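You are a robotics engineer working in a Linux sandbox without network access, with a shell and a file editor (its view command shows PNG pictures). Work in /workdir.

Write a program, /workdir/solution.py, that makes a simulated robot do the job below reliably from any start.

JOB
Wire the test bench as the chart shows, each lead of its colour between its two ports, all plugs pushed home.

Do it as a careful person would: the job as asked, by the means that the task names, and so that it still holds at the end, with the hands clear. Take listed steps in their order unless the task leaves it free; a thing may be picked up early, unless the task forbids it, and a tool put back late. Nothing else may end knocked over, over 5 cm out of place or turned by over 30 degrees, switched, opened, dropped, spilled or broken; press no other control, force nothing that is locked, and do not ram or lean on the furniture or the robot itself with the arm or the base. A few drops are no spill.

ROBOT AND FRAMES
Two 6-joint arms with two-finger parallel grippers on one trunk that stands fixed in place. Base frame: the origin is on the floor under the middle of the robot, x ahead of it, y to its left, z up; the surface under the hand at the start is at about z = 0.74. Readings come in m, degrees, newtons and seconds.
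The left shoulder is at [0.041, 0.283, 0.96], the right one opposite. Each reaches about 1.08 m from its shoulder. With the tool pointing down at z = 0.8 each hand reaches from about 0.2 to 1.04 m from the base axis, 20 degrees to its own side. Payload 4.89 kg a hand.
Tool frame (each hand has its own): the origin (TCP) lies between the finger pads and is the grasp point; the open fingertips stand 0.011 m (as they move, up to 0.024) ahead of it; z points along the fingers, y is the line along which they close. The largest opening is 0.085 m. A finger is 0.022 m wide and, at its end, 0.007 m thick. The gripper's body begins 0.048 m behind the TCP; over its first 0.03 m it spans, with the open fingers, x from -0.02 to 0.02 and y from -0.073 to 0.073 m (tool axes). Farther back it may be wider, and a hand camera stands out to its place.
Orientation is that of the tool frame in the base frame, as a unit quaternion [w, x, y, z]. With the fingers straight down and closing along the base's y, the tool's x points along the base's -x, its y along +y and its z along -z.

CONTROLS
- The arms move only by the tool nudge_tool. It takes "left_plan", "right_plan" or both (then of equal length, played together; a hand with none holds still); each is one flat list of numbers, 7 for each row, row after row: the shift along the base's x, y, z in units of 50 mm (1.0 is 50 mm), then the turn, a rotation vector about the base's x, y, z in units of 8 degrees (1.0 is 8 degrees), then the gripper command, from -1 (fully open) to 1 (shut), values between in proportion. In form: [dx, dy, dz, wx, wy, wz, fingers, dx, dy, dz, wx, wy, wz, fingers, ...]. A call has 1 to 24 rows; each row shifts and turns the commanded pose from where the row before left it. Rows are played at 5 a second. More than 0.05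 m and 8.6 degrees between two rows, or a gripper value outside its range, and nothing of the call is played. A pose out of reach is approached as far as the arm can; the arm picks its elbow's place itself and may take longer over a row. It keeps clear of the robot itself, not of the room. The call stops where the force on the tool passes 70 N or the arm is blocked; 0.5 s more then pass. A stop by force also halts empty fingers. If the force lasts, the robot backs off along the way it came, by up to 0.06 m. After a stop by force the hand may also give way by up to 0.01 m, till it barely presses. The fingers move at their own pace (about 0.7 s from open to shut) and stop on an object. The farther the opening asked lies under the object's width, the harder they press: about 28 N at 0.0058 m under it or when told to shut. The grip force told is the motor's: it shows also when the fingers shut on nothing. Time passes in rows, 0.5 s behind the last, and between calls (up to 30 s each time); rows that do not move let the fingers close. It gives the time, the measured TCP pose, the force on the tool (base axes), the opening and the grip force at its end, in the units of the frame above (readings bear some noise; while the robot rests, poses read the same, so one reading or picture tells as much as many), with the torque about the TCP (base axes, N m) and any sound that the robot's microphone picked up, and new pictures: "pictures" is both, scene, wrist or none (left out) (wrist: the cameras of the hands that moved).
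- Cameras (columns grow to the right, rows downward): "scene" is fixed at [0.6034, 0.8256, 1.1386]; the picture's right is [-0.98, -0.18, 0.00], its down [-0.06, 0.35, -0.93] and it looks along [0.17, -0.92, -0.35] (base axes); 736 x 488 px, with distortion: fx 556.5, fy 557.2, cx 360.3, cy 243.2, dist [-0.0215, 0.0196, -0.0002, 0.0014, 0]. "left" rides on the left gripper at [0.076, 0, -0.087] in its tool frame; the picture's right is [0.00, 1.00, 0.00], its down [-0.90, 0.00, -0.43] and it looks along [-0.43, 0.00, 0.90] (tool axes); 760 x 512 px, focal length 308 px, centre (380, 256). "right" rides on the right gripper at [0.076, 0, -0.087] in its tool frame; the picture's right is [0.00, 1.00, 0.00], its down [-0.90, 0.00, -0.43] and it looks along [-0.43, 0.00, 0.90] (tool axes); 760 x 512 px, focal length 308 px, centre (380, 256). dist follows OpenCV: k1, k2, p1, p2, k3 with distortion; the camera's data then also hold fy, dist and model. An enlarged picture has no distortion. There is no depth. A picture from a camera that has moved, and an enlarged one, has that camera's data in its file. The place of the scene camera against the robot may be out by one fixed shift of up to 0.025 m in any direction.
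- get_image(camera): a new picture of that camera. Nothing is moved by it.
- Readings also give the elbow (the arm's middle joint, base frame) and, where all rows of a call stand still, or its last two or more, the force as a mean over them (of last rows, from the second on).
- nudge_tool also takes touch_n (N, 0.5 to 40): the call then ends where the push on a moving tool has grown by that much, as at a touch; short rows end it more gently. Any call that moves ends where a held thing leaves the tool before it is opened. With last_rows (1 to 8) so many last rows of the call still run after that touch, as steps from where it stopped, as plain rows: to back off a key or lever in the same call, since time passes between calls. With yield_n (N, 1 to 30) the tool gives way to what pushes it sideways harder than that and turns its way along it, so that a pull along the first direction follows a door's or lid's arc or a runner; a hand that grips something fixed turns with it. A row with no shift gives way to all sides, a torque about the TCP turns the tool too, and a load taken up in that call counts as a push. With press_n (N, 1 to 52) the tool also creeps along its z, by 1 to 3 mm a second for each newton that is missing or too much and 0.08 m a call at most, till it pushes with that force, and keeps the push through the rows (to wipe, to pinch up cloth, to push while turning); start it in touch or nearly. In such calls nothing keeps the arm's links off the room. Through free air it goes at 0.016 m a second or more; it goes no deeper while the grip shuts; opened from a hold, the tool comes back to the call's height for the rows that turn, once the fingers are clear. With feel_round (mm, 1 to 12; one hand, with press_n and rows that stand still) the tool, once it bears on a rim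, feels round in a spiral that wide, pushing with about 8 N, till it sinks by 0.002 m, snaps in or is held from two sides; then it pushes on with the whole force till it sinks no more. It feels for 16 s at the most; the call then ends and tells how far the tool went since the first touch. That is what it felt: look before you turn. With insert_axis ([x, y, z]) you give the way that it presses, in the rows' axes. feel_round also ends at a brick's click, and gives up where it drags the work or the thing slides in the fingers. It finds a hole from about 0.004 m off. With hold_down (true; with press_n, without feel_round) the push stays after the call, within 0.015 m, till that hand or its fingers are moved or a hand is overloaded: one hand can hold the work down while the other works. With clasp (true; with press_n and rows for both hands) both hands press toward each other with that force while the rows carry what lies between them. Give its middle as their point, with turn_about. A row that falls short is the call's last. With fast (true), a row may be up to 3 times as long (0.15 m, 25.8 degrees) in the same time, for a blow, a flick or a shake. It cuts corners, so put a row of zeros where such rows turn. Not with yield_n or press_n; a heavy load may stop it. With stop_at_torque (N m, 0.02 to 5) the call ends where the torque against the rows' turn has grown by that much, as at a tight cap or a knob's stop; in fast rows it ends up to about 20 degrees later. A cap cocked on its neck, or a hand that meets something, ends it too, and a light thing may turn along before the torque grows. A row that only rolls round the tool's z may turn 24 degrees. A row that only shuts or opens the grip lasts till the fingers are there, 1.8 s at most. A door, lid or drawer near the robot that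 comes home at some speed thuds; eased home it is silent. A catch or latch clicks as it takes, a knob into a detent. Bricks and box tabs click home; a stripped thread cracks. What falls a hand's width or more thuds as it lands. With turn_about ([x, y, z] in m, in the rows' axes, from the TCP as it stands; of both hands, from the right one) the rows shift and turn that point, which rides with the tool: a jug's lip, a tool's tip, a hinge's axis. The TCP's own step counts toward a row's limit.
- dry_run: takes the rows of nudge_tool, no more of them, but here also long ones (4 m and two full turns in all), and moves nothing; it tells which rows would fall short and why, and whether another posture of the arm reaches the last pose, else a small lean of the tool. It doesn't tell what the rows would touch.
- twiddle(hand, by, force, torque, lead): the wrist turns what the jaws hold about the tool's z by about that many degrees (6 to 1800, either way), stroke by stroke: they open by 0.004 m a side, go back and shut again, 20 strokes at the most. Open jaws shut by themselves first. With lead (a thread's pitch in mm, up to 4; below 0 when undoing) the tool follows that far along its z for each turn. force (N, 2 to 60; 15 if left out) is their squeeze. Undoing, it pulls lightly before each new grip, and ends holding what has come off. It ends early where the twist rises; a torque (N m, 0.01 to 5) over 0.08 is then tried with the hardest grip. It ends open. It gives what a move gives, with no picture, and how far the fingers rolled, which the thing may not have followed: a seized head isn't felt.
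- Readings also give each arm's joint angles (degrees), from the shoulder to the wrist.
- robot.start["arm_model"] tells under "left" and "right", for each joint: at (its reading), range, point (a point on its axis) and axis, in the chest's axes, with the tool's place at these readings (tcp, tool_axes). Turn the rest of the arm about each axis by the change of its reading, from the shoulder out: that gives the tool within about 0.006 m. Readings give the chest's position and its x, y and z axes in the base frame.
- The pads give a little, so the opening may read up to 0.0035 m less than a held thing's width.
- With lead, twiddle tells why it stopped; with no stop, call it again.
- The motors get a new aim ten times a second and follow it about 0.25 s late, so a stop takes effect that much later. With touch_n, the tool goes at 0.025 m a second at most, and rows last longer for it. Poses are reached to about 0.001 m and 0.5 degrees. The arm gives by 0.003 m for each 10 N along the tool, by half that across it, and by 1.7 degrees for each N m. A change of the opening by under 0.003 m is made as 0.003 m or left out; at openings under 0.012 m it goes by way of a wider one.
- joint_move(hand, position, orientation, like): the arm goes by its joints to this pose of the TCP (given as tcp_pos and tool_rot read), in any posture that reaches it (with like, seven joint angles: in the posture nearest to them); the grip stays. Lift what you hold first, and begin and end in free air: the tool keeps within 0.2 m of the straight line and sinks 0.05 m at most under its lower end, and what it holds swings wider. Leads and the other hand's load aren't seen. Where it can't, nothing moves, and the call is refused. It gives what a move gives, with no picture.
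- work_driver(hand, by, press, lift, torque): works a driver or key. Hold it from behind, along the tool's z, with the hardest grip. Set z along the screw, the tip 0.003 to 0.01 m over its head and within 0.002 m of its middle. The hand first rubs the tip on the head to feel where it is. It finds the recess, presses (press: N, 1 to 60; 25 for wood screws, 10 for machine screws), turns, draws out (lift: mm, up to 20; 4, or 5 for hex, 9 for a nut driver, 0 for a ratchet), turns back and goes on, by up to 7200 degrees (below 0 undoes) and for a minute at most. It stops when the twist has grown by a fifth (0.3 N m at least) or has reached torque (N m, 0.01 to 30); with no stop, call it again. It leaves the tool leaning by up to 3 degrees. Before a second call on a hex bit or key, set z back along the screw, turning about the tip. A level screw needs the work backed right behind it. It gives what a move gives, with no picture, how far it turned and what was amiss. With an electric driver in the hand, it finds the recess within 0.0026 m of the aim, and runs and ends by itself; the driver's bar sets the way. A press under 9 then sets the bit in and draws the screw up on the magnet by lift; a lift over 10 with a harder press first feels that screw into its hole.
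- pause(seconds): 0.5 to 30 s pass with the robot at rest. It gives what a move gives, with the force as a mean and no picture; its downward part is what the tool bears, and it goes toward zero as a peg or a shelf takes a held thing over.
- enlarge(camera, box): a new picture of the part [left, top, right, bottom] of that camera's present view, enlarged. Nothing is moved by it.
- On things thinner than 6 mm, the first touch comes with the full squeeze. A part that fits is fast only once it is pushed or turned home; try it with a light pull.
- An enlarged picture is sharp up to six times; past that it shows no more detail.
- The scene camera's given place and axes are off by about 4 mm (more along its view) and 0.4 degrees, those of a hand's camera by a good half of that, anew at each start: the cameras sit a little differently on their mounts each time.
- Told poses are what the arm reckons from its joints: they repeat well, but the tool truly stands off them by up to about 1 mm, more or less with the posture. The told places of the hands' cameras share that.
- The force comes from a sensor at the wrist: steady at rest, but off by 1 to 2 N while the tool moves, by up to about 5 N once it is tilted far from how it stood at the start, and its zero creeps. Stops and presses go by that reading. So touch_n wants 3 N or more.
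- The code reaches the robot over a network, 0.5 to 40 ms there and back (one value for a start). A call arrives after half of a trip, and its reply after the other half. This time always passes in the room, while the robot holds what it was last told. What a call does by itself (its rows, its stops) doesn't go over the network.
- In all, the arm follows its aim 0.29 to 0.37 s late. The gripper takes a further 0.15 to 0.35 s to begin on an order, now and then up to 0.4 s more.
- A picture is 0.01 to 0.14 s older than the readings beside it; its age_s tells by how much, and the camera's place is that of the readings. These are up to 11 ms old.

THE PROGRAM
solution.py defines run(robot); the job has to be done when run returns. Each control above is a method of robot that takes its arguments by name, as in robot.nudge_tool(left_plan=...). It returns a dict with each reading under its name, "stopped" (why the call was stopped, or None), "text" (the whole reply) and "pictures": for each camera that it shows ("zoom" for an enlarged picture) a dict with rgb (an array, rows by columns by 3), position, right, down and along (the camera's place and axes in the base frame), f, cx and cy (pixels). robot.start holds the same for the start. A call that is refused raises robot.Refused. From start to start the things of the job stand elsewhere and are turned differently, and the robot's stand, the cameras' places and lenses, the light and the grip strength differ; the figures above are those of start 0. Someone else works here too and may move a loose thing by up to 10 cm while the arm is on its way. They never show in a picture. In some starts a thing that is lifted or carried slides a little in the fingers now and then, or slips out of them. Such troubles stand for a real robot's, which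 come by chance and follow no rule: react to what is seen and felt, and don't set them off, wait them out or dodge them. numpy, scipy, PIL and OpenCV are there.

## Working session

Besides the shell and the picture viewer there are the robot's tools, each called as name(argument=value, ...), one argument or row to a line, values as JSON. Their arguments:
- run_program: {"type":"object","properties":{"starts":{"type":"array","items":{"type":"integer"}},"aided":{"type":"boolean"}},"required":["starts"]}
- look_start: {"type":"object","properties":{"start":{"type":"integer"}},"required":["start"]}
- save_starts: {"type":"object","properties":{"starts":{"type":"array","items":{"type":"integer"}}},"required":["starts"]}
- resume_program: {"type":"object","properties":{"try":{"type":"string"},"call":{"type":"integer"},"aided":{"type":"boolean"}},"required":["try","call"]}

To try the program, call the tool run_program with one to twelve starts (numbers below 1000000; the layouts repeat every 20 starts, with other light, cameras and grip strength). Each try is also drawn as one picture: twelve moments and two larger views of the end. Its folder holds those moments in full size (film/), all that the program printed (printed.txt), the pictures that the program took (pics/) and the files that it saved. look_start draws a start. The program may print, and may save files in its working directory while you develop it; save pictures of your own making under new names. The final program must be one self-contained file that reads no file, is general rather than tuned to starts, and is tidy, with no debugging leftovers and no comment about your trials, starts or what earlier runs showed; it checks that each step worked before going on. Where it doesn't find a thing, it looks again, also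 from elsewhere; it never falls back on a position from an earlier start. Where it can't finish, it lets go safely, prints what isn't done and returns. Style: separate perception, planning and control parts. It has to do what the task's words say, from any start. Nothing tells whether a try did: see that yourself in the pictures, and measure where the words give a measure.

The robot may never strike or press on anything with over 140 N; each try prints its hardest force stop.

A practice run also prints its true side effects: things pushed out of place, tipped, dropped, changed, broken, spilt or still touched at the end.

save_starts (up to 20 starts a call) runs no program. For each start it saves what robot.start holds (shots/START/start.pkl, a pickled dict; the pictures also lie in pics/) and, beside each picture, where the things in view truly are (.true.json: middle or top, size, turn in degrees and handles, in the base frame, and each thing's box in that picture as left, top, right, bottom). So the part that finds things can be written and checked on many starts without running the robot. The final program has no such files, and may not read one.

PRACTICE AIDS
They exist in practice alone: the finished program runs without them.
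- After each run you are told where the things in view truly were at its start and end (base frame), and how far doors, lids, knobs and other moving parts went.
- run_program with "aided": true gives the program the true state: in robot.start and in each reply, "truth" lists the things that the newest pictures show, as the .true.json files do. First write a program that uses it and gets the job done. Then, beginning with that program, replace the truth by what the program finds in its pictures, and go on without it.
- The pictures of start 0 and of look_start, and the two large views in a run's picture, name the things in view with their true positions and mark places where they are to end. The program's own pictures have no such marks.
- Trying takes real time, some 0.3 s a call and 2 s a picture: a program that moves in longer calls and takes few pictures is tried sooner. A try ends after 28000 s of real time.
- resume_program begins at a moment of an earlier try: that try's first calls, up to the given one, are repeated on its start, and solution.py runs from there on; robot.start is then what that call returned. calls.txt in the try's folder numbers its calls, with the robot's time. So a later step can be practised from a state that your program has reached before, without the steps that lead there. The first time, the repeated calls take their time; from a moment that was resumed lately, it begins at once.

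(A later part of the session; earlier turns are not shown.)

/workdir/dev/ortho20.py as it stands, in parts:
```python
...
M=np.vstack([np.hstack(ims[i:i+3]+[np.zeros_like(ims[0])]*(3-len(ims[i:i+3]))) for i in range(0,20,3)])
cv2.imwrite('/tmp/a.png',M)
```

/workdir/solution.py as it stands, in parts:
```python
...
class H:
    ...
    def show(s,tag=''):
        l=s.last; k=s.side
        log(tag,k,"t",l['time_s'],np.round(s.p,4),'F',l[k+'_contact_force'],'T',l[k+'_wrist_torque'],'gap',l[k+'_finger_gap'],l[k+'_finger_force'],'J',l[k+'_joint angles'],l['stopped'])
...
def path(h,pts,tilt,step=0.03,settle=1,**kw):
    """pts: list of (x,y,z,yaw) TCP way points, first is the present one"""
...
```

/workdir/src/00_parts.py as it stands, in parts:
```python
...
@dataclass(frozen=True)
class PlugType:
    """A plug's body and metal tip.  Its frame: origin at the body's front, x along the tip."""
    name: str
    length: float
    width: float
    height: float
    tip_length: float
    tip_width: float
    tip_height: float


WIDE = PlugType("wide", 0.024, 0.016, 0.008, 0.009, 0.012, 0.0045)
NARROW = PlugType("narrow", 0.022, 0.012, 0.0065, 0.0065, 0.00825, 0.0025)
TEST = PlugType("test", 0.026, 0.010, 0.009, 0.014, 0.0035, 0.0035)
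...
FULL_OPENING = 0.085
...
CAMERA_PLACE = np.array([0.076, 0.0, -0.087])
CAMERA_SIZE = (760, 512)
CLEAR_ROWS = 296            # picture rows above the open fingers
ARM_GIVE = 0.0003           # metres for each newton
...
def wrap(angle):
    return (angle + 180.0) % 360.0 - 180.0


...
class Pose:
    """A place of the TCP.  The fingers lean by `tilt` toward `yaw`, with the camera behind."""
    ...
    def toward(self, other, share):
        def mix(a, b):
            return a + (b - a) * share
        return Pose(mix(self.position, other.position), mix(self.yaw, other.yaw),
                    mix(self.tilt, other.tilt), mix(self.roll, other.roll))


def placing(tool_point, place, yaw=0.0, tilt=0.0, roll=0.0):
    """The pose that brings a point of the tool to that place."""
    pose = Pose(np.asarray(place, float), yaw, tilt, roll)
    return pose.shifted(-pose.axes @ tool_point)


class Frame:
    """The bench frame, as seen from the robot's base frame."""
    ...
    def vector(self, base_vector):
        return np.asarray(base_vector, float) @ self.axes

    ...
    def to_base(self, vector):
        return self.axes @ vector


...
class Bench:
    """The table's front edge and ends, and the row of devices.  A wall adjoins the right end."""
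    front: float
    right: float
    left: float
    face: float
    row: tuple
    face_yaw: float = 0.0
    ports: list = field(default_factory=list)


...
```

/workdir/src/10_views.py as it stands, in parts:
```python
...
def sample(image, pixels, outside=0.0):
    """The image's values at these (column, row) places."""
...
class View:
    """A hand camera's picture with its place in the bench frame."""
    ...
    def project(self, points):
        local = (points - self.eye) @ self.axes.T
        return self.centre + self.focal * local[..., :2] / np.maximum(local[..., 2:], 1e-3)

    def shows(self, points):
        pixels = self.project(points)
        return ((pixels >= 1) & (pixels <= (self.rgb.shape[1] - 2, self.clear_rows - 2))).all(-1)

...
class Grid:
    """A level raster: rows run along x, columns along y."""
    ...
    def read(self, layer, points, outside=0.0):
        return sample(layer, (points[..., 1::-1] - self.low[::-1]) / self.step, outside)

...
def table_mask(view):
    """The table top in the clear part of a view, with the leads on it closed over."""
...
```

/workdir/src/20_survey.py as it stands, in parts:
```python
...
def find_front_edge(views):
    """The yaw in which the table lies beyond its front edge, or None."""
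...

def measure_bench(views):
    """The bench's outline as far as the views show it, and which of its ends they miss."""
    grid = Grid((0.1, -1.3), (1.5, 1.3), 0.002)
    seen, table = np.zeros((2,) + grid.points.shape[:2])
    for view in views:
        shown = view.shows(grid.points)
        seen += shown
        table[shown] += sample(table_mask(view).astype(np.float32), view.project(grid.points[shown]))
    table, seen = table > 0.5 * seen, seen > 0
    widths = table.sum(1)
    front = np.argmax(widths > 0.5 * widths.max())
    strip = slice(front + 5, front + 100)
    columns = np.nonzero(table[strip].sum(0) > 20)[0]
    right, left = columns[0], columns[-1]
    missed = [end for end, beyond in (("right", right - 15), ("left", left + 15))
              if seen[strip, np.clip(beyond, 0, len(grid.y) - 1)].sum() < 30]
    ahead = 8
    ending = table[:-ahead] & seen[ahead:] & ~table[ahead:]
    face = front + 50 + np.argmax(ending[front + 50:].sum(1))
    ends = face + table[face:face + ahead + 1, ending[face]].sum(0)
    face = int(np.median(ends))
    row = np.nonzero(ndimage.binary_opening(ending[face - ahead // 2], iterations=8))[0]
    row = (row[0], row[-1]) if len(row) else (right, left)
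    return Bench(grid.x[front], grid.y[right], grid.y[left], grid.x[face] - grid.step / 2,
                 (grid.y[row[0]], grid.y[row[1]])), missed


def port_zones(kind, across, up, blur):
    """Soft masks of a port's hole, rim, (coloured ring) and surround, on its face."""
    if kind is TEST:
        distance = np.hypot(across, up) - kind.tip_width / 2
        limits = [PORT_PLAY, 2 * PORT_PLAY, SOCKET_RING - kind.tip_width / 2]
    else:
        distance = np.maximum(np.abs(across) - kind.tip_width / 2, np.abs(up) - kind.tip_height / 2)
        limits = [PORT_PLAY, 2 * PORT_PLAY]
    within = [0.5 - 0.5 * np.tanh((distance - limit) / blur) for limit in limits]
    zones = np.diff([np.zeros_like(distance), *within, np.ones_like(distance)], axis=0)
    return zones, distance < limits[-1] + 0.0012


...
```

```bash
cd /workdir && cat > src/50_reach.py <<'E'
# ======================================================================================
# Planning: what an arm can reach
# ======================================================================================

LINK_RADIUS = 0.078         # of the arm's joint housings, with a margin
HAND_CORNERS = np.array([(x, y, z) for x, half, z in ((0.100, 0.025, -0.085), (0.0, 0.078, -0.055),
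                                                     (-0.075, 0.025, -0.100), (0.0, 0.055, 0.020))
                         for y in (-half, half)])


class Kinematics:
    """An arm's joints: which poses they reach, and where the links then lie."""

    def __init__(self, start, side, frame):
        model, chest = start["arm_model"][side], np.array(start["chest axes"])
        turning = np.any(model["axis"], axis=1)
        self.points = frame.point(model["point"] @ chest + start["chest position"])[turning]
        self.axes = frame.vector(model["axis"] @ chest)[turning]
        self.tcp = frame.point(model["tcp"] @ chest + start["chest position"])
        self.tool_axes = frame.vector(model["tool_axes"] @ chest).T
        self.limits = (model["range"] - np.array(model["at"])[:, None])[turning] + (8.0, -8.0)

    def forward(self, angles):
        """The joints' places and axes, and the tool's, with the joints turned by these angles."""
        turns = Rotation.from_rotvec(self.axes * angles[:, None], degrees=True).as_matrix()
        rotation, shift, points, axes = np.eye(3), np.zeros(3), [], []
        for point, axis, turn in zip(self.points, self.axes, turns):
            points.append(rotation @ point + shift)
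            axes.append(rotation @ axis)
            rotation, shift = rotation @ turn, shift + rotation @ (point - turn @ point)
        return np.array(points), np.array(axes), rotation @ self.tcp + shift, rotation @ self.tool_axes

    def solve(self, pose):
        """The joints' places nearest to that pose, and whether it is reached within their ranges."""
        angles, goal = np.zeros(len(self.axes)), pose.axes
        for _ in range(30):
            points, axes, tcp, tool_axes = self.forward(angles)
            miss = np.concatenate([pose.position - tcp,
                                   0.3 * Rotation.from_matrix(goal @ tool_axes.T).as_rotvec()])
            if np.linalg.norm(miss) < 0.001:
                angles[-1] = self.limits[-1].mean() + wrap(angles[-1] - self.limits[-1].mean())
                return points, bool(np.all((self.limits[:, 0] < angles) & (angles < self.limits[:, 1])))
            slopes = np.hstack([np.cross(axes, tcp - points), 0.3 * axes])
            step = np.degrees(slopes @ np.linalg.solve(slopes.T @ slopes + 1e-4 * np.eye(6), miss))
            angles += step * min(1.0, 30.0 / np.abs(step).max())
        return points, False

    def unwound(self, pose):
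        """The same pose with its yaw counted from the arm's own heading, as the wrist turns."""
        points = self.solve(pose)[0]
        outward = points[3] - points[0]
        own = np.degrees(np.arctan2(outward[1], outward[0]))
        return replace(pose, yaw=own + wrap(pose.yaw - own))

    def allows(self, pose, bench):
        """Whether the arm reaches that pose and stays off the wall."""
        points, reached = self.solve(pose)
        corners = pose.position + HAND_CORNERS @ pose.axes.T
        return (reached and points[2:, 1].min() - LINK_RADIUS > bench.right
                and corners[:, 1].min() - 0.01 > bench.right)

    def allows_path(self, poses, bench):
        poses = [self.unwound(pose) for pose in poses]
        return all(self.allows(first.toward(last, share), bench)
                   for first, last in zip(poses, poses[1:]) for share in (0.25, 0.5, 0.75, 1.0))


E
cat > src/60_arm.py <<'E'
# ======================================================================================
# Control: the arms
# ======================================================================================

class Setback(Exception):
    """A step did not work; the hand is to let go and the job to go on from a fresh look."""


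class Arm:
    """One arm with its gripper and camera."""

    def __init__(self, robot, side, frame):
        self.robot, self.side, self.frame = robot, side, frame
        self.kinematics = Kinematics(robot.start, side, frame)
        self.reply = robot.start
        self.opening = FULL_OPENING
        self.mount_error = np.zeros(3)

    def reading(self, name):
        return self.reply[f"{self.side}_{name}"]

    @property
    def position(self):
        return self.frame.point(self.reading("tcp_pos"))

    @property
    def axes(self):
        w, *xyz = self.reading("tool_rot")
        return self.frame.axes.T @ Rotation.from_quat([*xyz, w]).as_matrix()

    @property
    def pose(self):
        yaw, roll, pitch = Rotation.from_matrix(self.axes).as_euler("ZXY", degrees=True)
        return self.kinematics.unwound(Pose(self.position, yaw, wrap(180.0 - pitch), roll))

    @property
    def force(self):
        return self.frame.vector(self.reading("contact_force"))

    @property
    def gap(self):
        return self.reading("finger_gap")

    def play(self, steps, rest=0, **options):
        """Play (shift, turn) steps and then so many rows at rest.  Tells whether all ran."""
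        grip = float(1.0 - 2.0 * self.opening / FULL_OPENING)
        rows = [[*self.frame.to_base(shift) / 0.05, *self.frame.to_base(turn) / 8.0, grip]
                for shift, turn in steps + [(np.zeros(3), np.zeros(3))] * rest]
        for first in range(0, len(rows), 24):
            plan = [float(value) for row in rows[first:first + 24] for value in row]
            self.reply = self.robot.nudge_tool(**{f"{self.side}_plan": plan}, **options)
            if self.reply["stopped"]:
                return False
        return True

    def steps(self, poses, stride):
        """The steps that lead from the present pose through these."""
        steps, last = [], self.pose
        for goal in map(self.kinematics.unwound, poses):
            angle = np.linalg.norm([goal.yaw - last.yaw, goal.tilt - last.tilt, goal.roll - last.roll])
            count = int(max(np.linalg.norm(goal.position - last.position) / stride, angle / 7.0)) + 1
            stations = [last.toward(goal, k / count) for k in range(count + 1)]
            steps += [(b.position - a.position,
                       Rotation.from_matrix(b.axes @ a.axes.T).as_rotvec(degrees=True))
                      for a, b in zip(stations, stations[1:])]
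            last = goal
        return steps

    def move(self, *poses, stride=0.045, rest=1):
        if not self.play(self.steps(poses, stride), rest):
            raise Setback(f"the {self.side} arm was stopped: {self.reply['stopped']}")

    def feel(self, pose, force, stride=0.002):
        """Move toward the pose until the push has grown by that force.  Tells whether it did."""
        return not self.play(self.steps([pose], stride), touch_n=force)

    def set_opening(self, opening):
        self.opening = opening
        self.play([], rest=2)

    def look(self):
        picture, = self.robot.get_image(camera=self.side)["pictures"].values()
        return View(picture, self.frame, self.axes @ self.mount_error, CLEAR_ROWS)

    def zoom(self, middle, factor):
        """An enlarged view round that pixel."""
        half = np.array(CAMERA_SIZE) / (2 * factor)
        middle = np.clip(middle, half, CAMERA_SIZE - half)
        box = [int(round(value)) for value in (*middle - half, *middle + half)]
        picture, = self.robot.enlarge(camera=self.side, box=box)["pictures"].values()
        return View(picture, self.frame, self.axes @ self.mount_error)

    def zoom_at(self, point, factor):
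        local = CAMERA_AXES @ ((point - self.position) @ self.axes - CAMERA_PLACE)
        return self.zoom(np.array(CAMERA_SIZE) / 2 + CAMERA_FOCAL * local[:2] / local[2], factor)


E
python3 - <<'E'
import re
p='/workdir/src/00_parts.py'; s=open(p).read()
s=s.replace("CAMERA_SIZE = (760, 512)\n","CAMERA_AXES = np.array([[0.0, 1.0, 0.0], [-0.902, 0.0, -0.431], [-0.431, 0.0, 0.902]])\nCAMERA_SIZE = (760, 512)\nCAMERA_FOCAL = 308.5\n")
open(p,'w').write(s)
p='/workdir/src/20_survey.py'; s=open(p).read()
a=s.index('def measure_bench'); b=s.index('def port_zones')
s=s[:a]+'''def measure_bench(views):
    """The bench's outline as far as the views show it, and whether they show both its ends."""
    grid = Grid((0.1, -1.3), (1.5, 1.3), 0.002)
    seen, table = np.zeros((2,) + grid.points.shape[:2])
    for view in views:
        shown = view.shows(grid.points)
        seen += shown
        table[shown] += sample(table_mask(view).astype(np.float32), view.project(grid.points[shown]))
    table, seen = table > 0.5 * seen, seen > 0
    widths = table.sum(1)
    front = np.argmax(widths > 0.5 * widths.max())
    strip = slice(front + 5, front + 100)
    right, left = np.nonzero(table[strip].sum(0) > 20)[0][[0, -1]]
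    whole = all(seen[strip, np.clip(beyond, 0, len(grid.y) - 1)].sum() > 30
                for beyond in (right - 10, left + 10))
    bench = Bench(grid.x[front], grid.y[right], grid.y[left])
    ahead = 6
    ending = table[:-ahead] & seen[ahead:] & ~table[ahead:]
    last = front + 50 + np.argmax(ending[front + 50:].sum(1))
    if ending[last].sum() > 0.5 * (left - right):
        rows = last + int(np.median(table[last:last + ahead + 1, ending[last]].sum(0)))
        bench.face = grid.x[rows] - grid.step / 2
        row = ndimage.binary_opening(ending[rows - ahead // 2], iterations=5)
        bench.row = tuple(grid.y[np.nonzero(row)[0][[0, -1]]])
    return bench, whole


'''+s[b:]
open(p,'w').write(s)
p='/workdir/src/00_parts.py'; s=open(p).read()
s=s.replace("    face: float\n    row: tuple\n","    face: float = None\n    row: tuple = None\n")
open(p,'w').write(s)
E
cat > dev/tail.py <<'E'


# ---------------------------------------------------------------- DEV ONLY
import pickle as _pk, os as _os, time as _tm, traceback as _tb
np.set_printoptions(precision=4, suppress=True, linewidth=220)
_N = [0]
_T0 = _tm.time()
def log(*a):
    with open('log.txt', 'a') as f: print('%5.0f' % (_tm.time() - _T0), *a, file=f)
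class _P(_pk.Pickler):
    def persistent_id(self, o):
        if isinstance(o, View):
            if not hasattr(o, '_f'):
                _N[0] += 1; o._f = 'rec/v%04d.png' % _N[0]
                cv2.imwrite(o._f, o.rgb[..., ::-1].astype(np.uint8), [cv2.IMWRITE_PNG_COMPRESSION, 1])
            return ('View', {k: v for k, v in o.__dict__.items() if k in ('_f', 'eye', 'axes', 'focal', 'centre', 'clear_rows')})
        if isinstance(o, PlugType): return ('PlugType', o.name)
        if type(o).__name__ in ('Port', 'Link', 'Bench', 'Plug', 'Pose', 'Frame', 'Hold'):
            return (type(o).__name__, dict(o.__dict__))
def rec(name, *data):
    _os.makedirs('rec', exist_ok=True); _N[0] += 1; n = _N[0]
    with open('rec/%04d_%s.pkl' % (n, name), 'wb') as f: _P(f).dump(data)
    return n
def _recorded(name, show=lambda r: r):
    fn = globals()[name]
    def wrapper(*a):
        n = rec(name, *a); t = _tm.process_time(); r = fn(*a)
        log('REC', n, name, show(r), '%.1fs' % (_tm.process_time() - t)); return r
    globals()[name] = wrapper
_play = Arm.play
def _play2(self, steps, rest=0, **o):
    r = _play(self, steps, rest, **o); p = self.pose
    heard = [l for l in self.reply['text'].splitlines() if 'heard' in l]
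    log('   mv', self.side[0], 't%.0f' % self.reply['time_s'], len(steps), p.position, '%.1f %.1f %.1f' % (p.yaw, p.tilt, p.roll), 'F', self.force.round(1), 'gap', self.gap, o or '', self.reply['stopped'] or '', *heard)
    return r
Arm.play = _play2
E
cat > dev/build.py <<'E'
"""python3 dev/build.py [final | extra tail files...]"""
import sys,glob
src=''.join(open(f).read().rstrip('\n')+'\n\n\n' for f in sorted(glob.glob('/workdir/src/*.py'))).rstrip('\n')+'\n'
if sys.argv[1:]!=['final']:
    src+=open('/workdir/dev/tail.py').read()+''.join('\n'+open(f).read() for f in sys.argv[1:])
compile(src,'solution.py','exec')
open('/workdir/solution.py','w').write(src)
print(len(src.splitlines()),'lines')
E
cat > dev/lib.py <<'E'
import pickle,sys,time,glob,os
for _f in sorted(glob.glob('/workdir/src/*.py')): exec(compile(open(_f).read(),_f,'exec'))
np.set_printoptions(precision=4,suppress=True,linewidth=220)
def load(f):
    run=os.path.dirname(os.path.dirname(f))
    class U(pickle.Unpickler):
        def persistent_load(s,p):
            t,d=p
            if t=='PlugType': return {k.name:k for k in (WIDE,NARROW,TEST)}[d]
            o=object.__new__(globals()[t]); o.__dict__.update(d)
            if t=='View': o.rgb=cv2.imread(run+'/'+d['_f'])[...,::-1].astype(np.float32); o._p=run+'/'+d['_f']
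            return o
    return U(open(f,'rb')).load()
def recs(run,name): return sorted(glob.glob(f'/workdir/runs/{run}/rec/*_{name}.pkl'))
def tag(f): p=f.split('/'); return p[-3].replace('start','')+':'+p[-1][:4]
def sheet(ims,cols,out='/tmp/a.png',scale=1.0):
    h=max(i.shape[0] for i in ims); w=max(i.shape[1] for i in ims)
    M=np.zeros((-(-len(ims)//cols)*h,cols*w,3),np.uint8)
    for k,i in enumerate(ims): M[k//cols*h:k//cols*h+i.shape[0],k%cols*w:k%cols*w+i.shape[1]]=np.clip(i,0,255)[...,::-1]
    if scale!=1: M=cv2.resize(M,None,fx=scale,fy=scale,interpolation=cv2.INTER_AREA)
    cv2.imwrite(out,M)
def text(im,t,at=(3,14),c=(255,0,0),s=0.45):
    im=np.ascontiguousarray(np.clip(im,0,255).astype(np.uint8)); cv2.putText(im,t,at,0,s,c,1,cv2.LINE_AA); return im
E
cat > dev/x_survey.py <<'E'
def run(robot):
    pics = [robot.start["pictures"][s] for s in ("left", "right")]
    frame = Frame(find_front_edge([View(p, Frame(0.0), clear_rows=CLEAR_ROWS) for p in pics]))
    views = [View(p, frame, clear_rows=CLEAR_ROWS) for p in pics]
    bench, whole = measure_bench(views)
    log(frame.yaw, bench, whole)
    arms = [Arm(robot, s, frame) for s in ("left", "right")]
    def park(a):
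        a.move(Pose(frame.point([0.40, 0.33 if a.side == 'left' else -0.33, 1.06]), -frame.yaw))
    park(arms[1])
    cur = arms[0]
    for share in (0.72, 0.28):
        y = bench.right + share * (bench.left - bench.right)
        if share < 0.5 and abs(frame.yaw) < 20:
            park(cur); cur = arms[1]
        a = cur
        def go(p):
            log('allows', a.kinematics.allows(p, bench)); a.move(p)
        go(placing(CAMERA_PLACE, [bench.front + 0.05, y, 0.36], 0, 8))
        v = a.look(); views.append(v)
        rec('scan', [v] + [a.zoom((c, 160), 2) for c in (190, 570)], bench)
        go(placing(CAMERA_PLACE, [bench.front, y, 0.20], 0, 0))
        rec('mount', a.zoom((380, 345), 2.6), a.position, a.axes, a.gap)
        for dy in (0.12, -0.10):
            go(placing(CAMERA_PLACE, [bench.front + 0.08, y + dy, 0.24], 0, 20))
            rec('sweep', [a.zoom_at(np.array([bench.front + 0.29, y + dy + d, 0.04]), 4) for d in (-0.075, 0.075)])
        if share > 0.5:
            go(placing(CAMERA_PLACE, [bench.front + 0.05, y - 0.12, 0.33], 0, 47))
            rec('chart', a.look(), a.zoom((380, 200), 2))
    b, whole = measure_bench(views)
    rec('bench', views)
    log(b, whole)
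E
python3 dev/build.py dev/x_survey.py && cat > /tmp/t.py <<'E'
exec(open('/workdir/dev/lib.py').read())
for s in range(20):
    d=pickle.load(open(f'/workdir/shots/{s}/start.pkl','rb'))
    V=lambda F:[View(d['pictures'][c],F,clear_rows=CLEAR_ROWS) for c in ('left','right')]
    t=time.time();F=Frame(find_front_edge(V(Frame(0))))
    b,w=measure_bench(V(F)); print(s,'%.3f %.3f %.3f'%(b.front,b.right,b.left),b.face,w,'%.1f'%(time.time()-t),end=' ')
    K=Kinematics(d,'left' if s==16 else 'right',F); t=time.time()
    print([''.join('.#'[int(K.allows(placing(np.array([0,0,.024]),[b.front+.28,b.right+.108,0.04],0,tilt,roll),b))] for roll in (0,-10,-20,-25,-30,-35,-40)) for tilt in (20,25,30)],'%.3f'%((time.time()-t)/21))
E
python3 /tmp/t.py
```

```text
709 lines
0 0.622 -0.638 0.408 None True 0.6 ['..#####', '..#####', '..#####'] 0.002
1 0.616 -0.634 0.406 None True 0.4 ['..#####', '..#####', '..#####'] 0.002
2 0.616 -0.632 0.410 None True 0.4 ['..#####', '..#####', '..#####'] 0.002
3 0.620 -0.642 0.408 None True 0.3 ['..#####', '..#####', '..#####'] 0.001
4 0.620 -0.582 0.456 None True 0.3 ['..#####', '...####', '...####'] 0.002
5 0.620 -0.586 0.460 None True 0.4 ['..#####', '..#####', '...####'] 0.002
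6 0.620 -0.640 0.408 None True 0.5 ['..#####', '..#####', '..#####'] 0.004
7 0.620 -0.630 0.412 None False 0.4 ['..#####', '..#####', '..#####'] 0.001
8 0.616 -0.646 0.402 None True 0.4 ['..#####', '..#####', '..#####'] 0.001
9 0.620 -0.638 0.404 None True 0.4 ['..#####', '..#####', '..#####'] 0.003
10 0.618 -0.642 0.400 None True 0.5 ['..#####', '..#####', '..#####'] 0.002
11 0.616 -0.640 0.406 None True 0.4 ['..#####', '..#####', '..#####'] 0.006
12 0.614 -0.694 0.352 None True 0.4 ['..#####', '..#####', '..#####'] 0.002
13 0.618 -0.638 0.400 None True 0.4 ['..#####', '..#####', '..#####'] 0.002
14 0.618 -0.588 0.456 None True 0.5 ['..#####', '..#####', '...####'] 0.002
15 0.618 -0.632 0.408 None True 0.4 ['..#####', '..#####', '..#####'] 0.001
16 0.618 -0.362 0.362 None False 0.4 ['#######', '#######', '#######'] 0.002
17 0.620 -0.600 0.308 None False 0.4 ['..#####', '..#####', '...####'] 0.002
18 0.618 -0.684 0.362 None True 0.4 ['..#####', '..#####', '..#####'] 0.001
19 0.618 -0.736 0.306 None True 0.3 ['..#####', '..#####', '..#####'] 0.002
```

run_program(
  starts=[0,1,4,6,8,10,12,14,15,16],
)

```text
start 0: the program ran to its end; ended at 23 s after 29 calls; force stops 0; side effects: none; picture: runs/008_start0/film.png
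truly, at the start (base frame, m): white charging lead middle [0.811, 0.204, 0.744]; wide plug middle [0.768, 0.365, 0.744], turned 15.0 degrees; narrow plug middle [0.863, 0.049, 0.745], turned -156.0 degrees; white charging lead middle [0.736, 0.182, 0.742]; wide plug middle [0.72, 0.348, 0.744], turned 5.0 degrees; narrow plug middle [0.751, 0.018, 0.743], turned -175.0 degrees; white charging lead middle [0.822, 0.045, 0.743]; wide plug middle [0.826, 0.21, 0.744], turned 5.0 degrees; narrow plug middle [0.801, -0.118, 0.743], turned 172.0 degrees; white charging lead middle [0.849, 0.101, 0.742]; wide plug middle [0.847, 0.268, 0.744], turned 1.0 degrees; narrow plug middle [0.853, -0.063, 0.743], turned -178.0 degrees; red test lead middle [0.638, -0.337, 0.743]; red test plug middle [0.639, -0.169, 0.744], turned 0.0 degrees; red test plug middle [0.637, -0.504, 0.744], turned 180.0 degrees; black test lead middle [0.737, -0.381, 0.743]
truly, at the end (base frame, m): white charging lead middle [0.811, 0.204, 0.744]; wide plug middle [0.768, 0.365, 0.744], turned 15.0 degrees; narrow plug middle [0.863, 0.049, 0.745], turned -156.0 degrees; white charging lead middle [0.736, 0.182, 0.742]; wide plug middle [0.72, 0.348, 0.744], turned 5.0 degrees; narrow plug middle [0.751, 0.018, 0.743], turned -175.0 degrees; white charging lead middle [0.822, 0.045, 0.743]; wide plug middle [0.826, 0.21, 0.744], turned 5.0 degrees; narrow plug middle [0.801, -0.118, 0.743], turned 172.0 degrees; white charging lead middle [0.849, 0.101, 0.742]; wide plug middle [0.847, 0.268, 0.744], turned 1.0 degrees; narrow plug middle [0.853, -0.063, 0.743], turned -178.0 degrees; red test lead middle [0.638, -0.337, 0.743]; red test plug middle [0.639, -0.169, 0.744], turned 0.0 degrees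; red test plug middle [0.637, -0.504, 0.744], turned 180.0 degrees; black test lead middle [0.737, -0.381, 0.743]

start 1: the program ran to its end; ended at 25 s after 29 calls; force stops 0; side effects: none; picture: runs/008_start1/film.png
truly, at the start (base frame, m): white charging lead middle [0.697, 0.178, 0.742]; wide plug middle [0.734, 0.341, 0.744], turned -13.0 degrees; narrow plug middle [0.661, 0.018, 0.743], turned 167.0 degrees; white charging lead middle [0.834, 0.172, 0.742]; wide plug middle [0.836, 0.339, 0.744], turned -1.0 degrees; narrow plug middle [0.831, 0.008, 0.743], turned 179.0 degrees; white charging lead middle [0.756, 0.074, 0.742]; wide plug middle [0.784, 0.238, 0.744], turned -10.0 degrees; narrow plug middle [0.728, -0.089, 0.743], turned 170.0 degrees; white charging lead middle [0.853, 0.098, 0.743]; wide plug middle [0.84, 0.265, 0.747], turned 3.0 degrees; narrow plug middle [0.869, -0.066, 0.743], turned -174.0 degrees; red test lead middle [0.694, -0.39, 0.743]; red test plug middle [0.71, -0.223, 0.744], turned -5.0 degrees; red test plug middle [0.679, -0.557, 0.744], turned 175.0 degrees; black test lead middle [0.845, -0.412, 0.743]
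truly, at the end (base frame, m): white charging lead middle [0.697, 0.178, 0.742]; wide plug middle [0.734, 0.341, 0.744], turned -13.0 degrees; narrow plug middle [0.661, 0.018, 0.743], turned 167.0 degrees; white charging lead middle [0.834, 0.172, 0.742]; wide plug middle [0.836, 0.339, 0.744], turned -1.0 degrees; narrow plug middle [0.831, 0.008, 0.743], turned 179.0 degrees; white charging lead middle [0.756, 0.074, 0.742]; wide plug middle [0.784, 0.238, 0.744], turned -10.0 degrees; narrow plug middle [0.728, -0.089, 0.743], turned 170.0 degrees; white charging lead middle [0.853, 0.098, 0.743]; wide plug middle [0.84, 0.265, 0.747], turned 3.0 degrees; narrow plug middle [0.869, -0.066, 0.743], turned -174.0 degrees; red test lead middle [0.694, -0.39, 0.743]; red test plug middle [0.71, -0.223, 0.744], turned -5.0 degrees; red test plug middle [0.679, -0.557, 0.744], turned 175.0 degrees; black test lead middle [0.845, -0.412, 0.743]

start 4: the program ran to its end; ended at 25 s after 29 calls; force stops 0; side effects: none; picture: runs/008_start4/film.png
truly, at the start (base frame, m): white charging lead middle [0.675, 0.21, 0.742]; wide plug middle [0.671, 0.376, 0.744], turned 3.0 degrees; narrow plug middle [0.657, 0.046, 0.743], turned 166.0 degrees; white charging lead middle [0.711, 0.112, 0.742]; wide plug middle [0.732, 0.278, 0.744], turned -8.0 degrees; narrow plug middle [0.685, -0.051, 0.743], turned 170.0 degrees; white charging lead middle [0.744, 0.13, 0.742]; wide plug middle [0.769, 0.295, 0.744], turned -9.0 degrees; narrow plug middle [0.719, -0.033, 0.743], turned 171.0 degrees; white charging lead middle [0.808, 0.209, 0.742]; wide plug middle [0.82, 0.376, 0.744], turned -4.0 degrees; narrow plug middle [0.797, 0.045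, 0.743], turned 176.0 degrees; red test lead middle [0.646, -0.247, 0.743]; red test plug middle [0.653, -0.08, 0.744], turned -2.0 degrees; red test plug middle [0.639, -0.415, 0.744], turned 178.0 degrees; black test lead middle [0.735, -0.271, 0.743]
truly, at the end (base frame, m): white charging lead middle [0.675, 0.21, 0.742]; wide plug middle [0.671, 0.376, 0.744], turned 3.0 degrees; narrow plug middle [0.657, 0.046, 0.743], turned 166.0 degrees; white charging lead middle [0.711, 0.112, 0.742]; wide plug middle [0.732, 0.278, 0.744], turned -8.0 degrees; narrow plug middle [0.685, -0.051, 0.743], turned 170.0 degrees; white charging lead middle [0.744, 0.13, 0.742]; wide plug middle [0.769, 0.295, 0.744], turned -9.0 degrees; narrow plug middle [0.719, -0.033, 0.743], turned 171.0 degrees; white charging lead middle [0.808, 0.209, 0.742]; wide plug middle [0.82, 0.376, 0.744], turned -4.0 degrees; narrow plug middle [0.797, 0.045, 0.743], turned 176.0 degrees; red test lead middle [0.646, -0.247, 0.743]; red test plug middle [0.653, -0.08, 0.744], turned -2.0 degrees; red test plug middle [0.639, -0.415, 0.744], turned 178.0 degrees; black test lead middle [0.735, -0.271, 0.743]

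start 6: the program ran to its end; ended at 26 s after 29 calls; force stops 0; side effects: none; picture: runs/008_start6/film.png
truly, at the start (base frame, m): white charging lead middle [0.687, 0.134, 0.742]; wide plug middle [0.68, 0.301, 0.744], turned 2.0 degrees; narrow plug middle [0.694, -0.03, 0.743], turned -178.0 degrees; white charging lead middle [0.78, 0.027, 0.742]; wide plug middle [0.754, 0.192, 0.744], turned 9.0 degrees; narrow plug middle [0.805, -0.136, 0.743], turned -171.0 degrees; white charging lead middle [0.78, 0.193, 0.743]; wide plug middle [0.723, 0.35, 0.744], turned 20.0 degrees; narrow plug middle [0.837, 0.039, 0.744], turned -160.0 degrees; white charging lead middle [0.824, 0.148, 0.742]; wide plug middle [0.835, 0.314, 0.744], turned -4.0 degrees; narrow plug middle [0.813, -0.017, 0.743], turned 176.0 degrees; red test lead middle [0.812, -0.432, 0.744]; red test plug middle [0.87, -0.275, 0.744], turned -12.0 degrees; red test plug middle [0.751, -0.587, 0.744], turned 162.0 degrees; black test lead middle [0.718, -0.372, 0.743]
truly, at the end (base frame, m): white charging lead middle [0.687, 0.134, 0.742]; wide plug middle [0.68, 0.301, 0.744], turned 2.0 degrees; narrow plug middle [0.694, -0.03, 0.743], turned -178.0 degrees; white charging lead middle [0.78, 0.027, 0.742]; wide plug middle [0.754, 0.192, 0.744], turned 9.0 degrees; narrow plug middle [0.805, -0.136, 0.743], turned -171.0 degrees; white charging lead middle [0.78, 0.193, 0.743]; wide plug middle [0.723, 0.35, 0.744], turned 20.0 degrees; narrow plug middle [0.837, 0.039, 0.744], turned -160.0 degrees; white charging lead middle [0.824, 0.148, 0.742]; wide plug middle [0.835, 0.314, 0.744], turned -4.0 degrees; narrow plug middle [0.813, -0.017, 0.743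], turned 176.0 degrees; red test lead middle [0.812, -0.432, 0.744]; red test plug middle [0.87, -0.275, 0.744], turned -12.0 degrees; red test plug middle [0.751, -0.587, 0.744], turned 162.0 degrees; black test lead middle [0.718, -0.372, 0.743]

start 8: the program ran to its end; ended at 24 s after 29 calls; force stops 0; side effects: none; picture: runs/008_start8/film.png
truly, at the start (base frame, m): white charging lead middle [0.69, 0.193, 0.742]; wide plug middle [0.727, 0.354, 0.744], turned -10.0 degrees; narrow plug middle [0.656, 0.033, 0.743], turned 170.0 degrees; white charging lead middle [0.698, 0.142, 0.744]; wide plug middle [0.669, 0.307, 0.744], turned 9.0 degrees; narrow plug middle [0.727, -0.02, 0.743], turned -170.0 degrees; white charging lead middle [0.805, 0.009, 0.742]; wide plug middle [0.786, 0.175, 0.744], turned 6.0 degrees; narrow plug middle [0.823, -0.155, 0.743], turned -174.0 degrees; white charging lead middle [0.83, 0.202, 0.742]; wide plug middle [0.823, 0.368, 0.744], turned 2.0 degrees; narrow plug middle [0.837, 0.037, 0.743], turned -178.0 degrees; red test lead middle [0.675, -0.33, 0.743]; red test plug middle [0.699, -0.164, 0.744], turned -8.0 degrees; red test plug middle [0.65, -0.495, 0.744], turned 172.0 degrees; black test lead middle [0.727, -0.349, 0.743]
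truly, at the end (base frame, m): white charging lead middle [0.69, 0.193, 0.742]; wide plug middle [0.727, 0.354, 0.744], turned -10.0 degrees; narrow plug middle [0.656, 0.033, 0.743], turned 170.0 degrees; white charging lead middle [0.698, 0.142, 0.744]; wide plug middle [0.669, 0.307, 0.744], turned 9.0 degrees; narrow plug middle [0.727, -0.02, 0.743], turned -170.0 degrees; white charging lead middle [0.805, 0.009, 0.742]; wide plug middle [0.786, 0.175, 0.744], turned 6.0 degrees; narrow plug middle [0.823, -0.155, 0.743], turned -174.0 degrees; white charging lead middle [0.83, 0.202, 0.742]; wide plug middle [0.823, 0.368, 0.744], turned 2.0 degrees; narrow plug middle [0.837, 0.037, 0.743], turned -178.0 degrees; red test lead middle [0.675, -0.33, 0.743]; red test plug middle [0.699, -0.164, 0.744], turned -8.0 degrees; red test plug middle [0.65, -0.495, 0.744], turned 172.0 degrees; black test lead middle [0.727, -0.349, 0.743]

start 10: the program ran to its end; ended at 24 s after 29 calls; force stops 0; side effects: none; picture: runs/008_start10/film.png
truly, at the start (base frame, m): white charging lead middle [0.7, 0.031, 0.742]; wide plug middle [0.668, 0.195, 0.744], turned 11.0 degrees; narrow plug middle [0.739, -0.129, 0.743], turned -167.0 degrees; white charging lead middle [0.702, 0.001, 0.743]; wide plug middle [0.741, 0.162, 0.744], turned -12.0 degrees; narrow plug middle [0.677, -0.16, 0.743], turned 180.0 degrees; white charging lead middle [0.797, 0.15, 0.743]; wide plug middle [0.78, 0.312, 0.744], turned -3.0 degrees; narrow plug middle [0.875, 0.015, 0.743], turned -131.0 degrees; white charging lead middle [0.783, 0.1, 0.742]; wide plug middle [0.801, 0.266, 0.744], turned -8.0 degrees; narrow plug middle [0.756, -0.063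, 0.743], turned 169.0 degrees; red test lead middle [0.671, -0.225, 0.743]; red test plug middle [0.648, -0.059, 0.744], turned 8.0 degrees; red test plug middle [0.695, -0.391, 0.744], turned -172.0 degrees; black test lead middle [0.852, -0.209, 0.743]
truly, at the end (base frame, m): white charging lead middle [0.7, 0.031, 0.742]; wide plug middle [0.668, 0.195, 0.744], turned 11.0 degrees; narrow plug middle [0.739, -0.129, 0.743], turned -167.0 degrees; white charging lead middle [0.702, 0.001, 0.743]; wide plug middle [0.741, 0.162, 0.744], turned -12.0 degrees; narrow plug middle [0.677, -0.16, 0.743], turned 180.0 degrees; white charging lead middle [0.797, 0.15, 0.743]; wide plug middle [0.78, 0.312, 0.744], turned -3.0 degrees; narrow plug middle [0.875, 0.015, 0.743], turned -131.0 degrees; white charging lead middle [0.783, 0.1, 0.742]; wide plug middle [0.801, 0.266, 0.744], turned -8.0 degrees; narrow plug middle [0.756, -0.063, 0.743], turned 169.0 degrees; red test lead middle [0.671, -0.225, 0.743]; red test plug middle [0.648, -0.059, 0.744], turned 8.0 degrees; red test plug middle [0.695, -0.391, 0.744], turned -172.0 degrees; black test lead middle [0.852, -0.209, 0.743]

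start 12: the program ran to its end; ended at 24 s after 29 calls; force stops 0; side effects: none; picture: runs/008_start12/film.png
truly, at the start (base frame, m): white charging lead middle [0.785, 0.135, 0.745]; wide plug middle [0.726, 0.291, 0.744], turned 18.0 degrees; narrow plug middle [0.838, -0.022, 0.744], turned -166.0 degrees; white charging lead middle [0.768, 0.136, 0.743]; wide plug middle [0.798, 0.299, 0.744], turned -10.0 degrees; narrow plug middle [0.739, -0.026, 0.743], turned 171.0 degrees; white charging lead middle [0.766, 0.066, 0.743]; wide plug middle [0.784, 0.23, 0.748], turned -22.0 degrees; narrow plug middle [0.78, -0.098, 0.743], turned -176.0 degrees; white charging lead middle [0.818, 0.007, 0.742]; wide plug middle [0.84, 0.172, 0.744], turned -8.0 degrees; narrow plug middle [0.795, -0.156, 0.743], turned 172.0 degrees; red test lead middle [0.665, -0.293, 0.743]; red test plug middle [0.652, -0.126, 0.744], turned 4.0 degrees; red test plug middle [0.677, -0.46, 0.744], turned -176.0 degrees; black test lead middle [0.802, -0.37, 0.743]
truly, at the end (base frame, m): white charging lead middle [0.785, 0.135, 0.745]; wide plug middle [0.726, 0.291, 0.744], turned 18.0 degrees; narrow plug middle [0.838, -0.022, 0.744], turned -166.0 degrees; white charging lead middle [0.768, 0.136, 0.743]; wide plug middle [0.798, 0.299, 0.744], turned -10.0 degrees; narrow plug middle [0.739, -0.026, 0.743], turned 171.0 degrees; white charging lead middle [0.766, 0.066, 0.743]; wide plug middle [0.784, 0.23, 0.748], turned -22.0 degrees; narrow plug middle [0.78, -0.098, 0.743], turned -176.0 degrees; white charging lead middle [0.818, 0.007, 0.742]; wide plug middle [0.84, 0.172, 0.744], turned -8.0 degrees; narrow plug middle [0.795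, -0.156, 0.743], turned 172.0 degrees; red test lead middle [0.665, -0.293, 0.743]; red test plug middle [0.652, -0.126, 0.744], turned 4.0 degrees; black test lead middle [0.802, -0.37, 0.743]; black test plug middle [0.744, -0.215, 0.744], turned 19.0 degrees

start 14: the program ran to its end; ended at 25 s after 29 calls; force stops 0; side effects: none; picture: runs/008_start14/film.png
truly, at the start (base frame, m): white charging lead middle [0.715, 0.237, 0.742]; wide plug middle [0.773, 0.393, 0.744], turned -20.0 degrees; narrow plug middle [0.657, 0.082, 0.743], turned 160.0 degrees; white charging lead middle [0.861, 0.099, 0.743]; wide plug middle [0.875, 0.264, 0.744], turned 4.0 degrees; narrow plug middle [0.841, -0.063, 0.743], turned 179.0 degrees; white charging lead middle [0.874, 0.168, 0.743]; wide plug middle [0.86, 0.335, 0.744], turned 1.0 degrees; narrow plug middle [0.89, 0.004, 0.744], turned -177.0 degrees; white charging lead middle [0.856, 0.224, 0.744]; wide plug middle [0.841, 0.39, 0.744], turned 0.0 degrees; narrow plug middle [0.893, 0.065, 0.746], turned -160.0 degrees; red test lead middle [0.658, -0.187, 0.743]; red test plug middle [0.671, -0.02, 0.744], turned -4.0 degrees; red test plug middle [0.646, -0.354, 0.744], turned 176.0 degrees; black test lead middle [0.734, -0.274, 0.743]
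truly, at the end (base frame, m): white charging lead middle [0.715, 0.237, 0.742]; wide plug middle [0.773, 0.393, 0.744], turned -20.0 degrees; narrow plug middle [0.657, 0.082, 0.743], turned 160.0 degrees; white charging lead middle [0.861, 0.099, 0.743]; wide plug middle [0.875, 0.264, 0.744], turned 4.0 degrees; narrow plug middle [0.841, -0.063, 0.743], turned 179.0 degrees; white charging lead middle [0.874, 0.168, 0.743]; wide plug middle [0.86, 0.335, 0.744], turned 1.0 degrees; narrow plug middle [0.89, 0.004, 0.744], turned -177.0 degrees; white charging lead middle [0.856, 0.224, 0.744]; wide plug middle [0.841, 0.39, 0.744], turned 0.0 degrees; narrow plug middle [0.893, 0.065, 0.746], turned -160.0 degrees; red test lead middle [0.658, -0.187, 0.743]; red test plug middle [0.671, -0.02, 0.744], turned -4.0 degrees; red test plug middle [0.646, -0.354, 0.744], turned 176.0 degrees; black test lead middle [0.734, -0.274, 0.743]

start 15: the program ran to its end; ended at 24 s after 29 calls; force stops 0; side effects: none; picture: runs/008_start15/film.png
truly, at the start (base frame, m): white charging lead middle [0.733, 0.013, 0.743]; wide plug middle [0.693, 0.175, 0.745], turned 11.0 degrees; narrow plug middle [0.773, -0.147, 0.743], turned -166.0 degrees; white charging lead middle [0.704, 0.088, 0.742]; wide plug middle [0.728, 0.253, 0.744], turned -8.0 degrees; narrow plug middle [0.679, -0.075, 0.743], turned 171.0 degrees; white charging lead middle [0.785, 0.158, 0.742]; wide plug middle [0.781, 0.325, 0.744], turned 1.0 degrees; narrow plug middle [0.789, -0.006, 0.743], turned -179.0 degrees; white charging lead middle [0.877, 0.197, 0.742]; wide plug middle [0.908, 0.361, 0.744], turned -11.0 degrees; narrow plug middle [0.846, 0.035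, 0.743], turned 169.0 degrees; red test lead middle [0.81, -0.422, 0.743]; red test plug middle [0.871, -0.267, 0.745], turned -18.0 degrees; red test plug middle [0.746, -0.577, 0.744], turned 158.0 degrees; black test lead middle [0.686, -0.329, 0.743]
truly, at the end (base frame, m): white charging lead middle [0.733, 0.013, 0.743]; wide plug middle [0.693, 0.175, 0.745], turned 11.0 degrees; narrow plug middle [0.773, -0.147, 0.743], turned -166.0 degrees; white charging lead middle [0.704, 0.088, 0.742]; wide plug middle [0.728, 0.253, 0.744], turned -8.0 degrees; narrow plug middle [0.679, -0.075, 0.743], turned 171.0 degrees; white charging lead middle [0.785, 0.158, 0.742]; wide plug middle [0.781, 0.325, 0.744], turned 1.0 degrees; narrow plug middle [0.789, -0.006, 0.743], turned -179.0 degrees; white charging lead middle [0.877, 0.197, 0.742]; wide plug middle [0.908, 0.361, 0.744], turned -11.0 degrees; narrow plug middle [0.846, 0.035, 0.743], turned 169.0 degrees; red test lead middle [0.81, -0.422, 0.743]; red test plug middle [0.871, -0.267, 0.745], turned -18.0 degrees; red test plug middle [0.746, -0.577, 0.744], turned 158.0 degrees; black test lead middle [0.686, -0.329, 0.743]

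start 16: the program ran to its end; ended at 22 s after 28 calls; force stops 0; side effects: none; picture: runs/008_start16/film.png
truly, at the start (base frame, m): white charging lead middle [0.409, 0.598, 0.743]; wide plug middle [0.296, 0.721, 0.744], turned 42.0 degrees; narrow plug middle [0.52, 0.477, 0.744], turned -137.0 degrees; white charging lead middle [0.48, 0.494, 0.743]; wide plug middle [0.396, 0.638, 0.746], turned 29.0 degrees; narrow plug middle [0.565, 0.352, 0.743], turned -149.0 degrees; white charging lead middle [0.507, 0.642, 0.743]; wide plug middle [0.356, 0.714, 0.744], turned 64.0 degrees; narrow plug middle [0.659, 0.582, 0.744], turned -107.0 degrees; white charging lead middle [0.599, 0.577, 0.742]; wide plug middle [0.482, 0.695, 0.744], turned 48.0 degrees; narrow plug middle [0.719, 0.466, 0.743], turned -129.0 degrees; red test lead middle [0.754, 0.215, 0.743]; red test plug middle [0.625, 0.321, 0.744], turned 51.0 degrees; red test plug middle [0.885, 0.11, 0.745], turned -129.0 degrees; black test lead middle [0.791, 0.202, 0.743]
truly, at the end (base frame, m): white charging lead middle [0.409, 0.598, 0.743]; wide plug middle [0.296, 0.721, 0.744], turned 42.0 degrees; narrow plug middle [0.52, 0.477, 0.744], turned -137.0 degrees; white charging lead middle [0.48, 0.494, 0.743]; wide plug middle [0.396, 0.638, 0.746], turned 29.0 degrees; narrow plug middle [0.565, 0.352, 0.743], turned -149.0 degrees; white charging lead middle [0.507, 0.642, 0.743]; wide plug middle [0.356, 0.714, 0.744], turned 64.0 degrees; narrow plug middle [0.659, 0.582, 0.744], turned -107.0 degrees; white charging lead middle [0.599, 0.577, 0.742]; wide plug middle [0.482, 0.695, 0.744], turned 48.0 degrees; narrow plug middle [0.719, 0.466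, 0.743], turned -129.0 degrees; red test lead middle [0.754, 0.215, 0.743]; red test plug middle [0.625, 0.321, 0.744], turned 51.0 degrees; red test plug middle [0.885, 0.11, 0.745], turned -129.0 degrees; black test lead middle [0.791, 0.202, 0.743]
```

```bash
cd /workdir && for s in 0 1 4 6 8 10 12 14 15 16; do echo $s $(grep -c 'allows False' runs/008_start$s/log.txt) $(tail -1 runs/008_start$s/log.txt | sed 's/np.float64//g' | sed -E 's/([0-9]\.[0-9]{4})[0-9]+/\1/g'); done; cat > /tmp/t.py <<'E'
exec(open('/workdir/dev/lib.py').read())
r='008_start0'
ims=[]
sc=recs(r,'scan'); ims+=[v.rgb for v in load(sc[0])[0]]
ims+=[load(recs(r,'mount')[0])[0].rgb]
ims+=[v.rgb for v in load(recs(r,'chart')[0])]
for f in recs(r,'sweep')[::2]: ims+=[v.rgb for v in load(f)[0]]
ims+=[v.rgb for v in load(sc[1])[0][1:]]
sheet(ims,3,scale=0.7)
E
python3 /tmp/t.py
```

```text
0 0 36 Bench(front=(0.6220), right=(-0.6359), left=(0.4080), face=(0.9090), row=((-0.5539), (0.3300)), face_yaw=0.0, ports=[]) True
1 0 44 Bench(front=(0.6160), right=(-0.6359), left=(0.4060), face=(0.9050), row=((-0.5539), (0.3280)), face_yaw=0.0, ports=[]) True
4 0 39 Bench(front=(0.6200), right=(-0.5839), left=(0.4560), face=(0.9050), row=((-0.5039), (0.3780)), face_yaw=0.0, ports=[]) True
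6 0 40 Bench(front=(0.6200), right=(-0.6399), left=(0.4080), face=(0.9070), row=((-0.5559), (0.3280)), face_yaw=0.0, ports=[]) True
8 0 37 Bench(front=(0.6160), right=(-0.6439), left=(0.4020), face=(0.9010), row=((-0.5619), (0.3180)), face_yaw=0.0, ports=[]) True
10 0 36 Bench(front=(0.6180), right=(-0.6419), left=(0.4000), face=(0.9030), row=((-0.5619), (0.3180)), face_yaw=0.0, ports=[]) True
12 0 42 Bench(front=(0.6140), right=(-0.6939), left=(0.3500), face=(0.8990), row=((-0.6059), (0.2680)), face_yaw=0.0, ports=[]) True
14 0 40 Bench(front=(0.6180), right=(-0.5879), left=(0.4560), face=(0.9030), row=((-0.5039), (0.2360)), face_yaw=0.0, ports=[]) True
15 0 38 Bench(front=(0.6180), right=(-0.6339), left=(0.4100), face=(0.9030), row=((-0.5479), (0.2260)), face_yaw=0.0, ports=[]) True
16 0 37 Bench(front=(0.6180), right=(-0.6019), left=(0.3600), face=(0.9010), row=((-0.6059), (0.2760)), face_yaw=0.0, ports=[]) False
```

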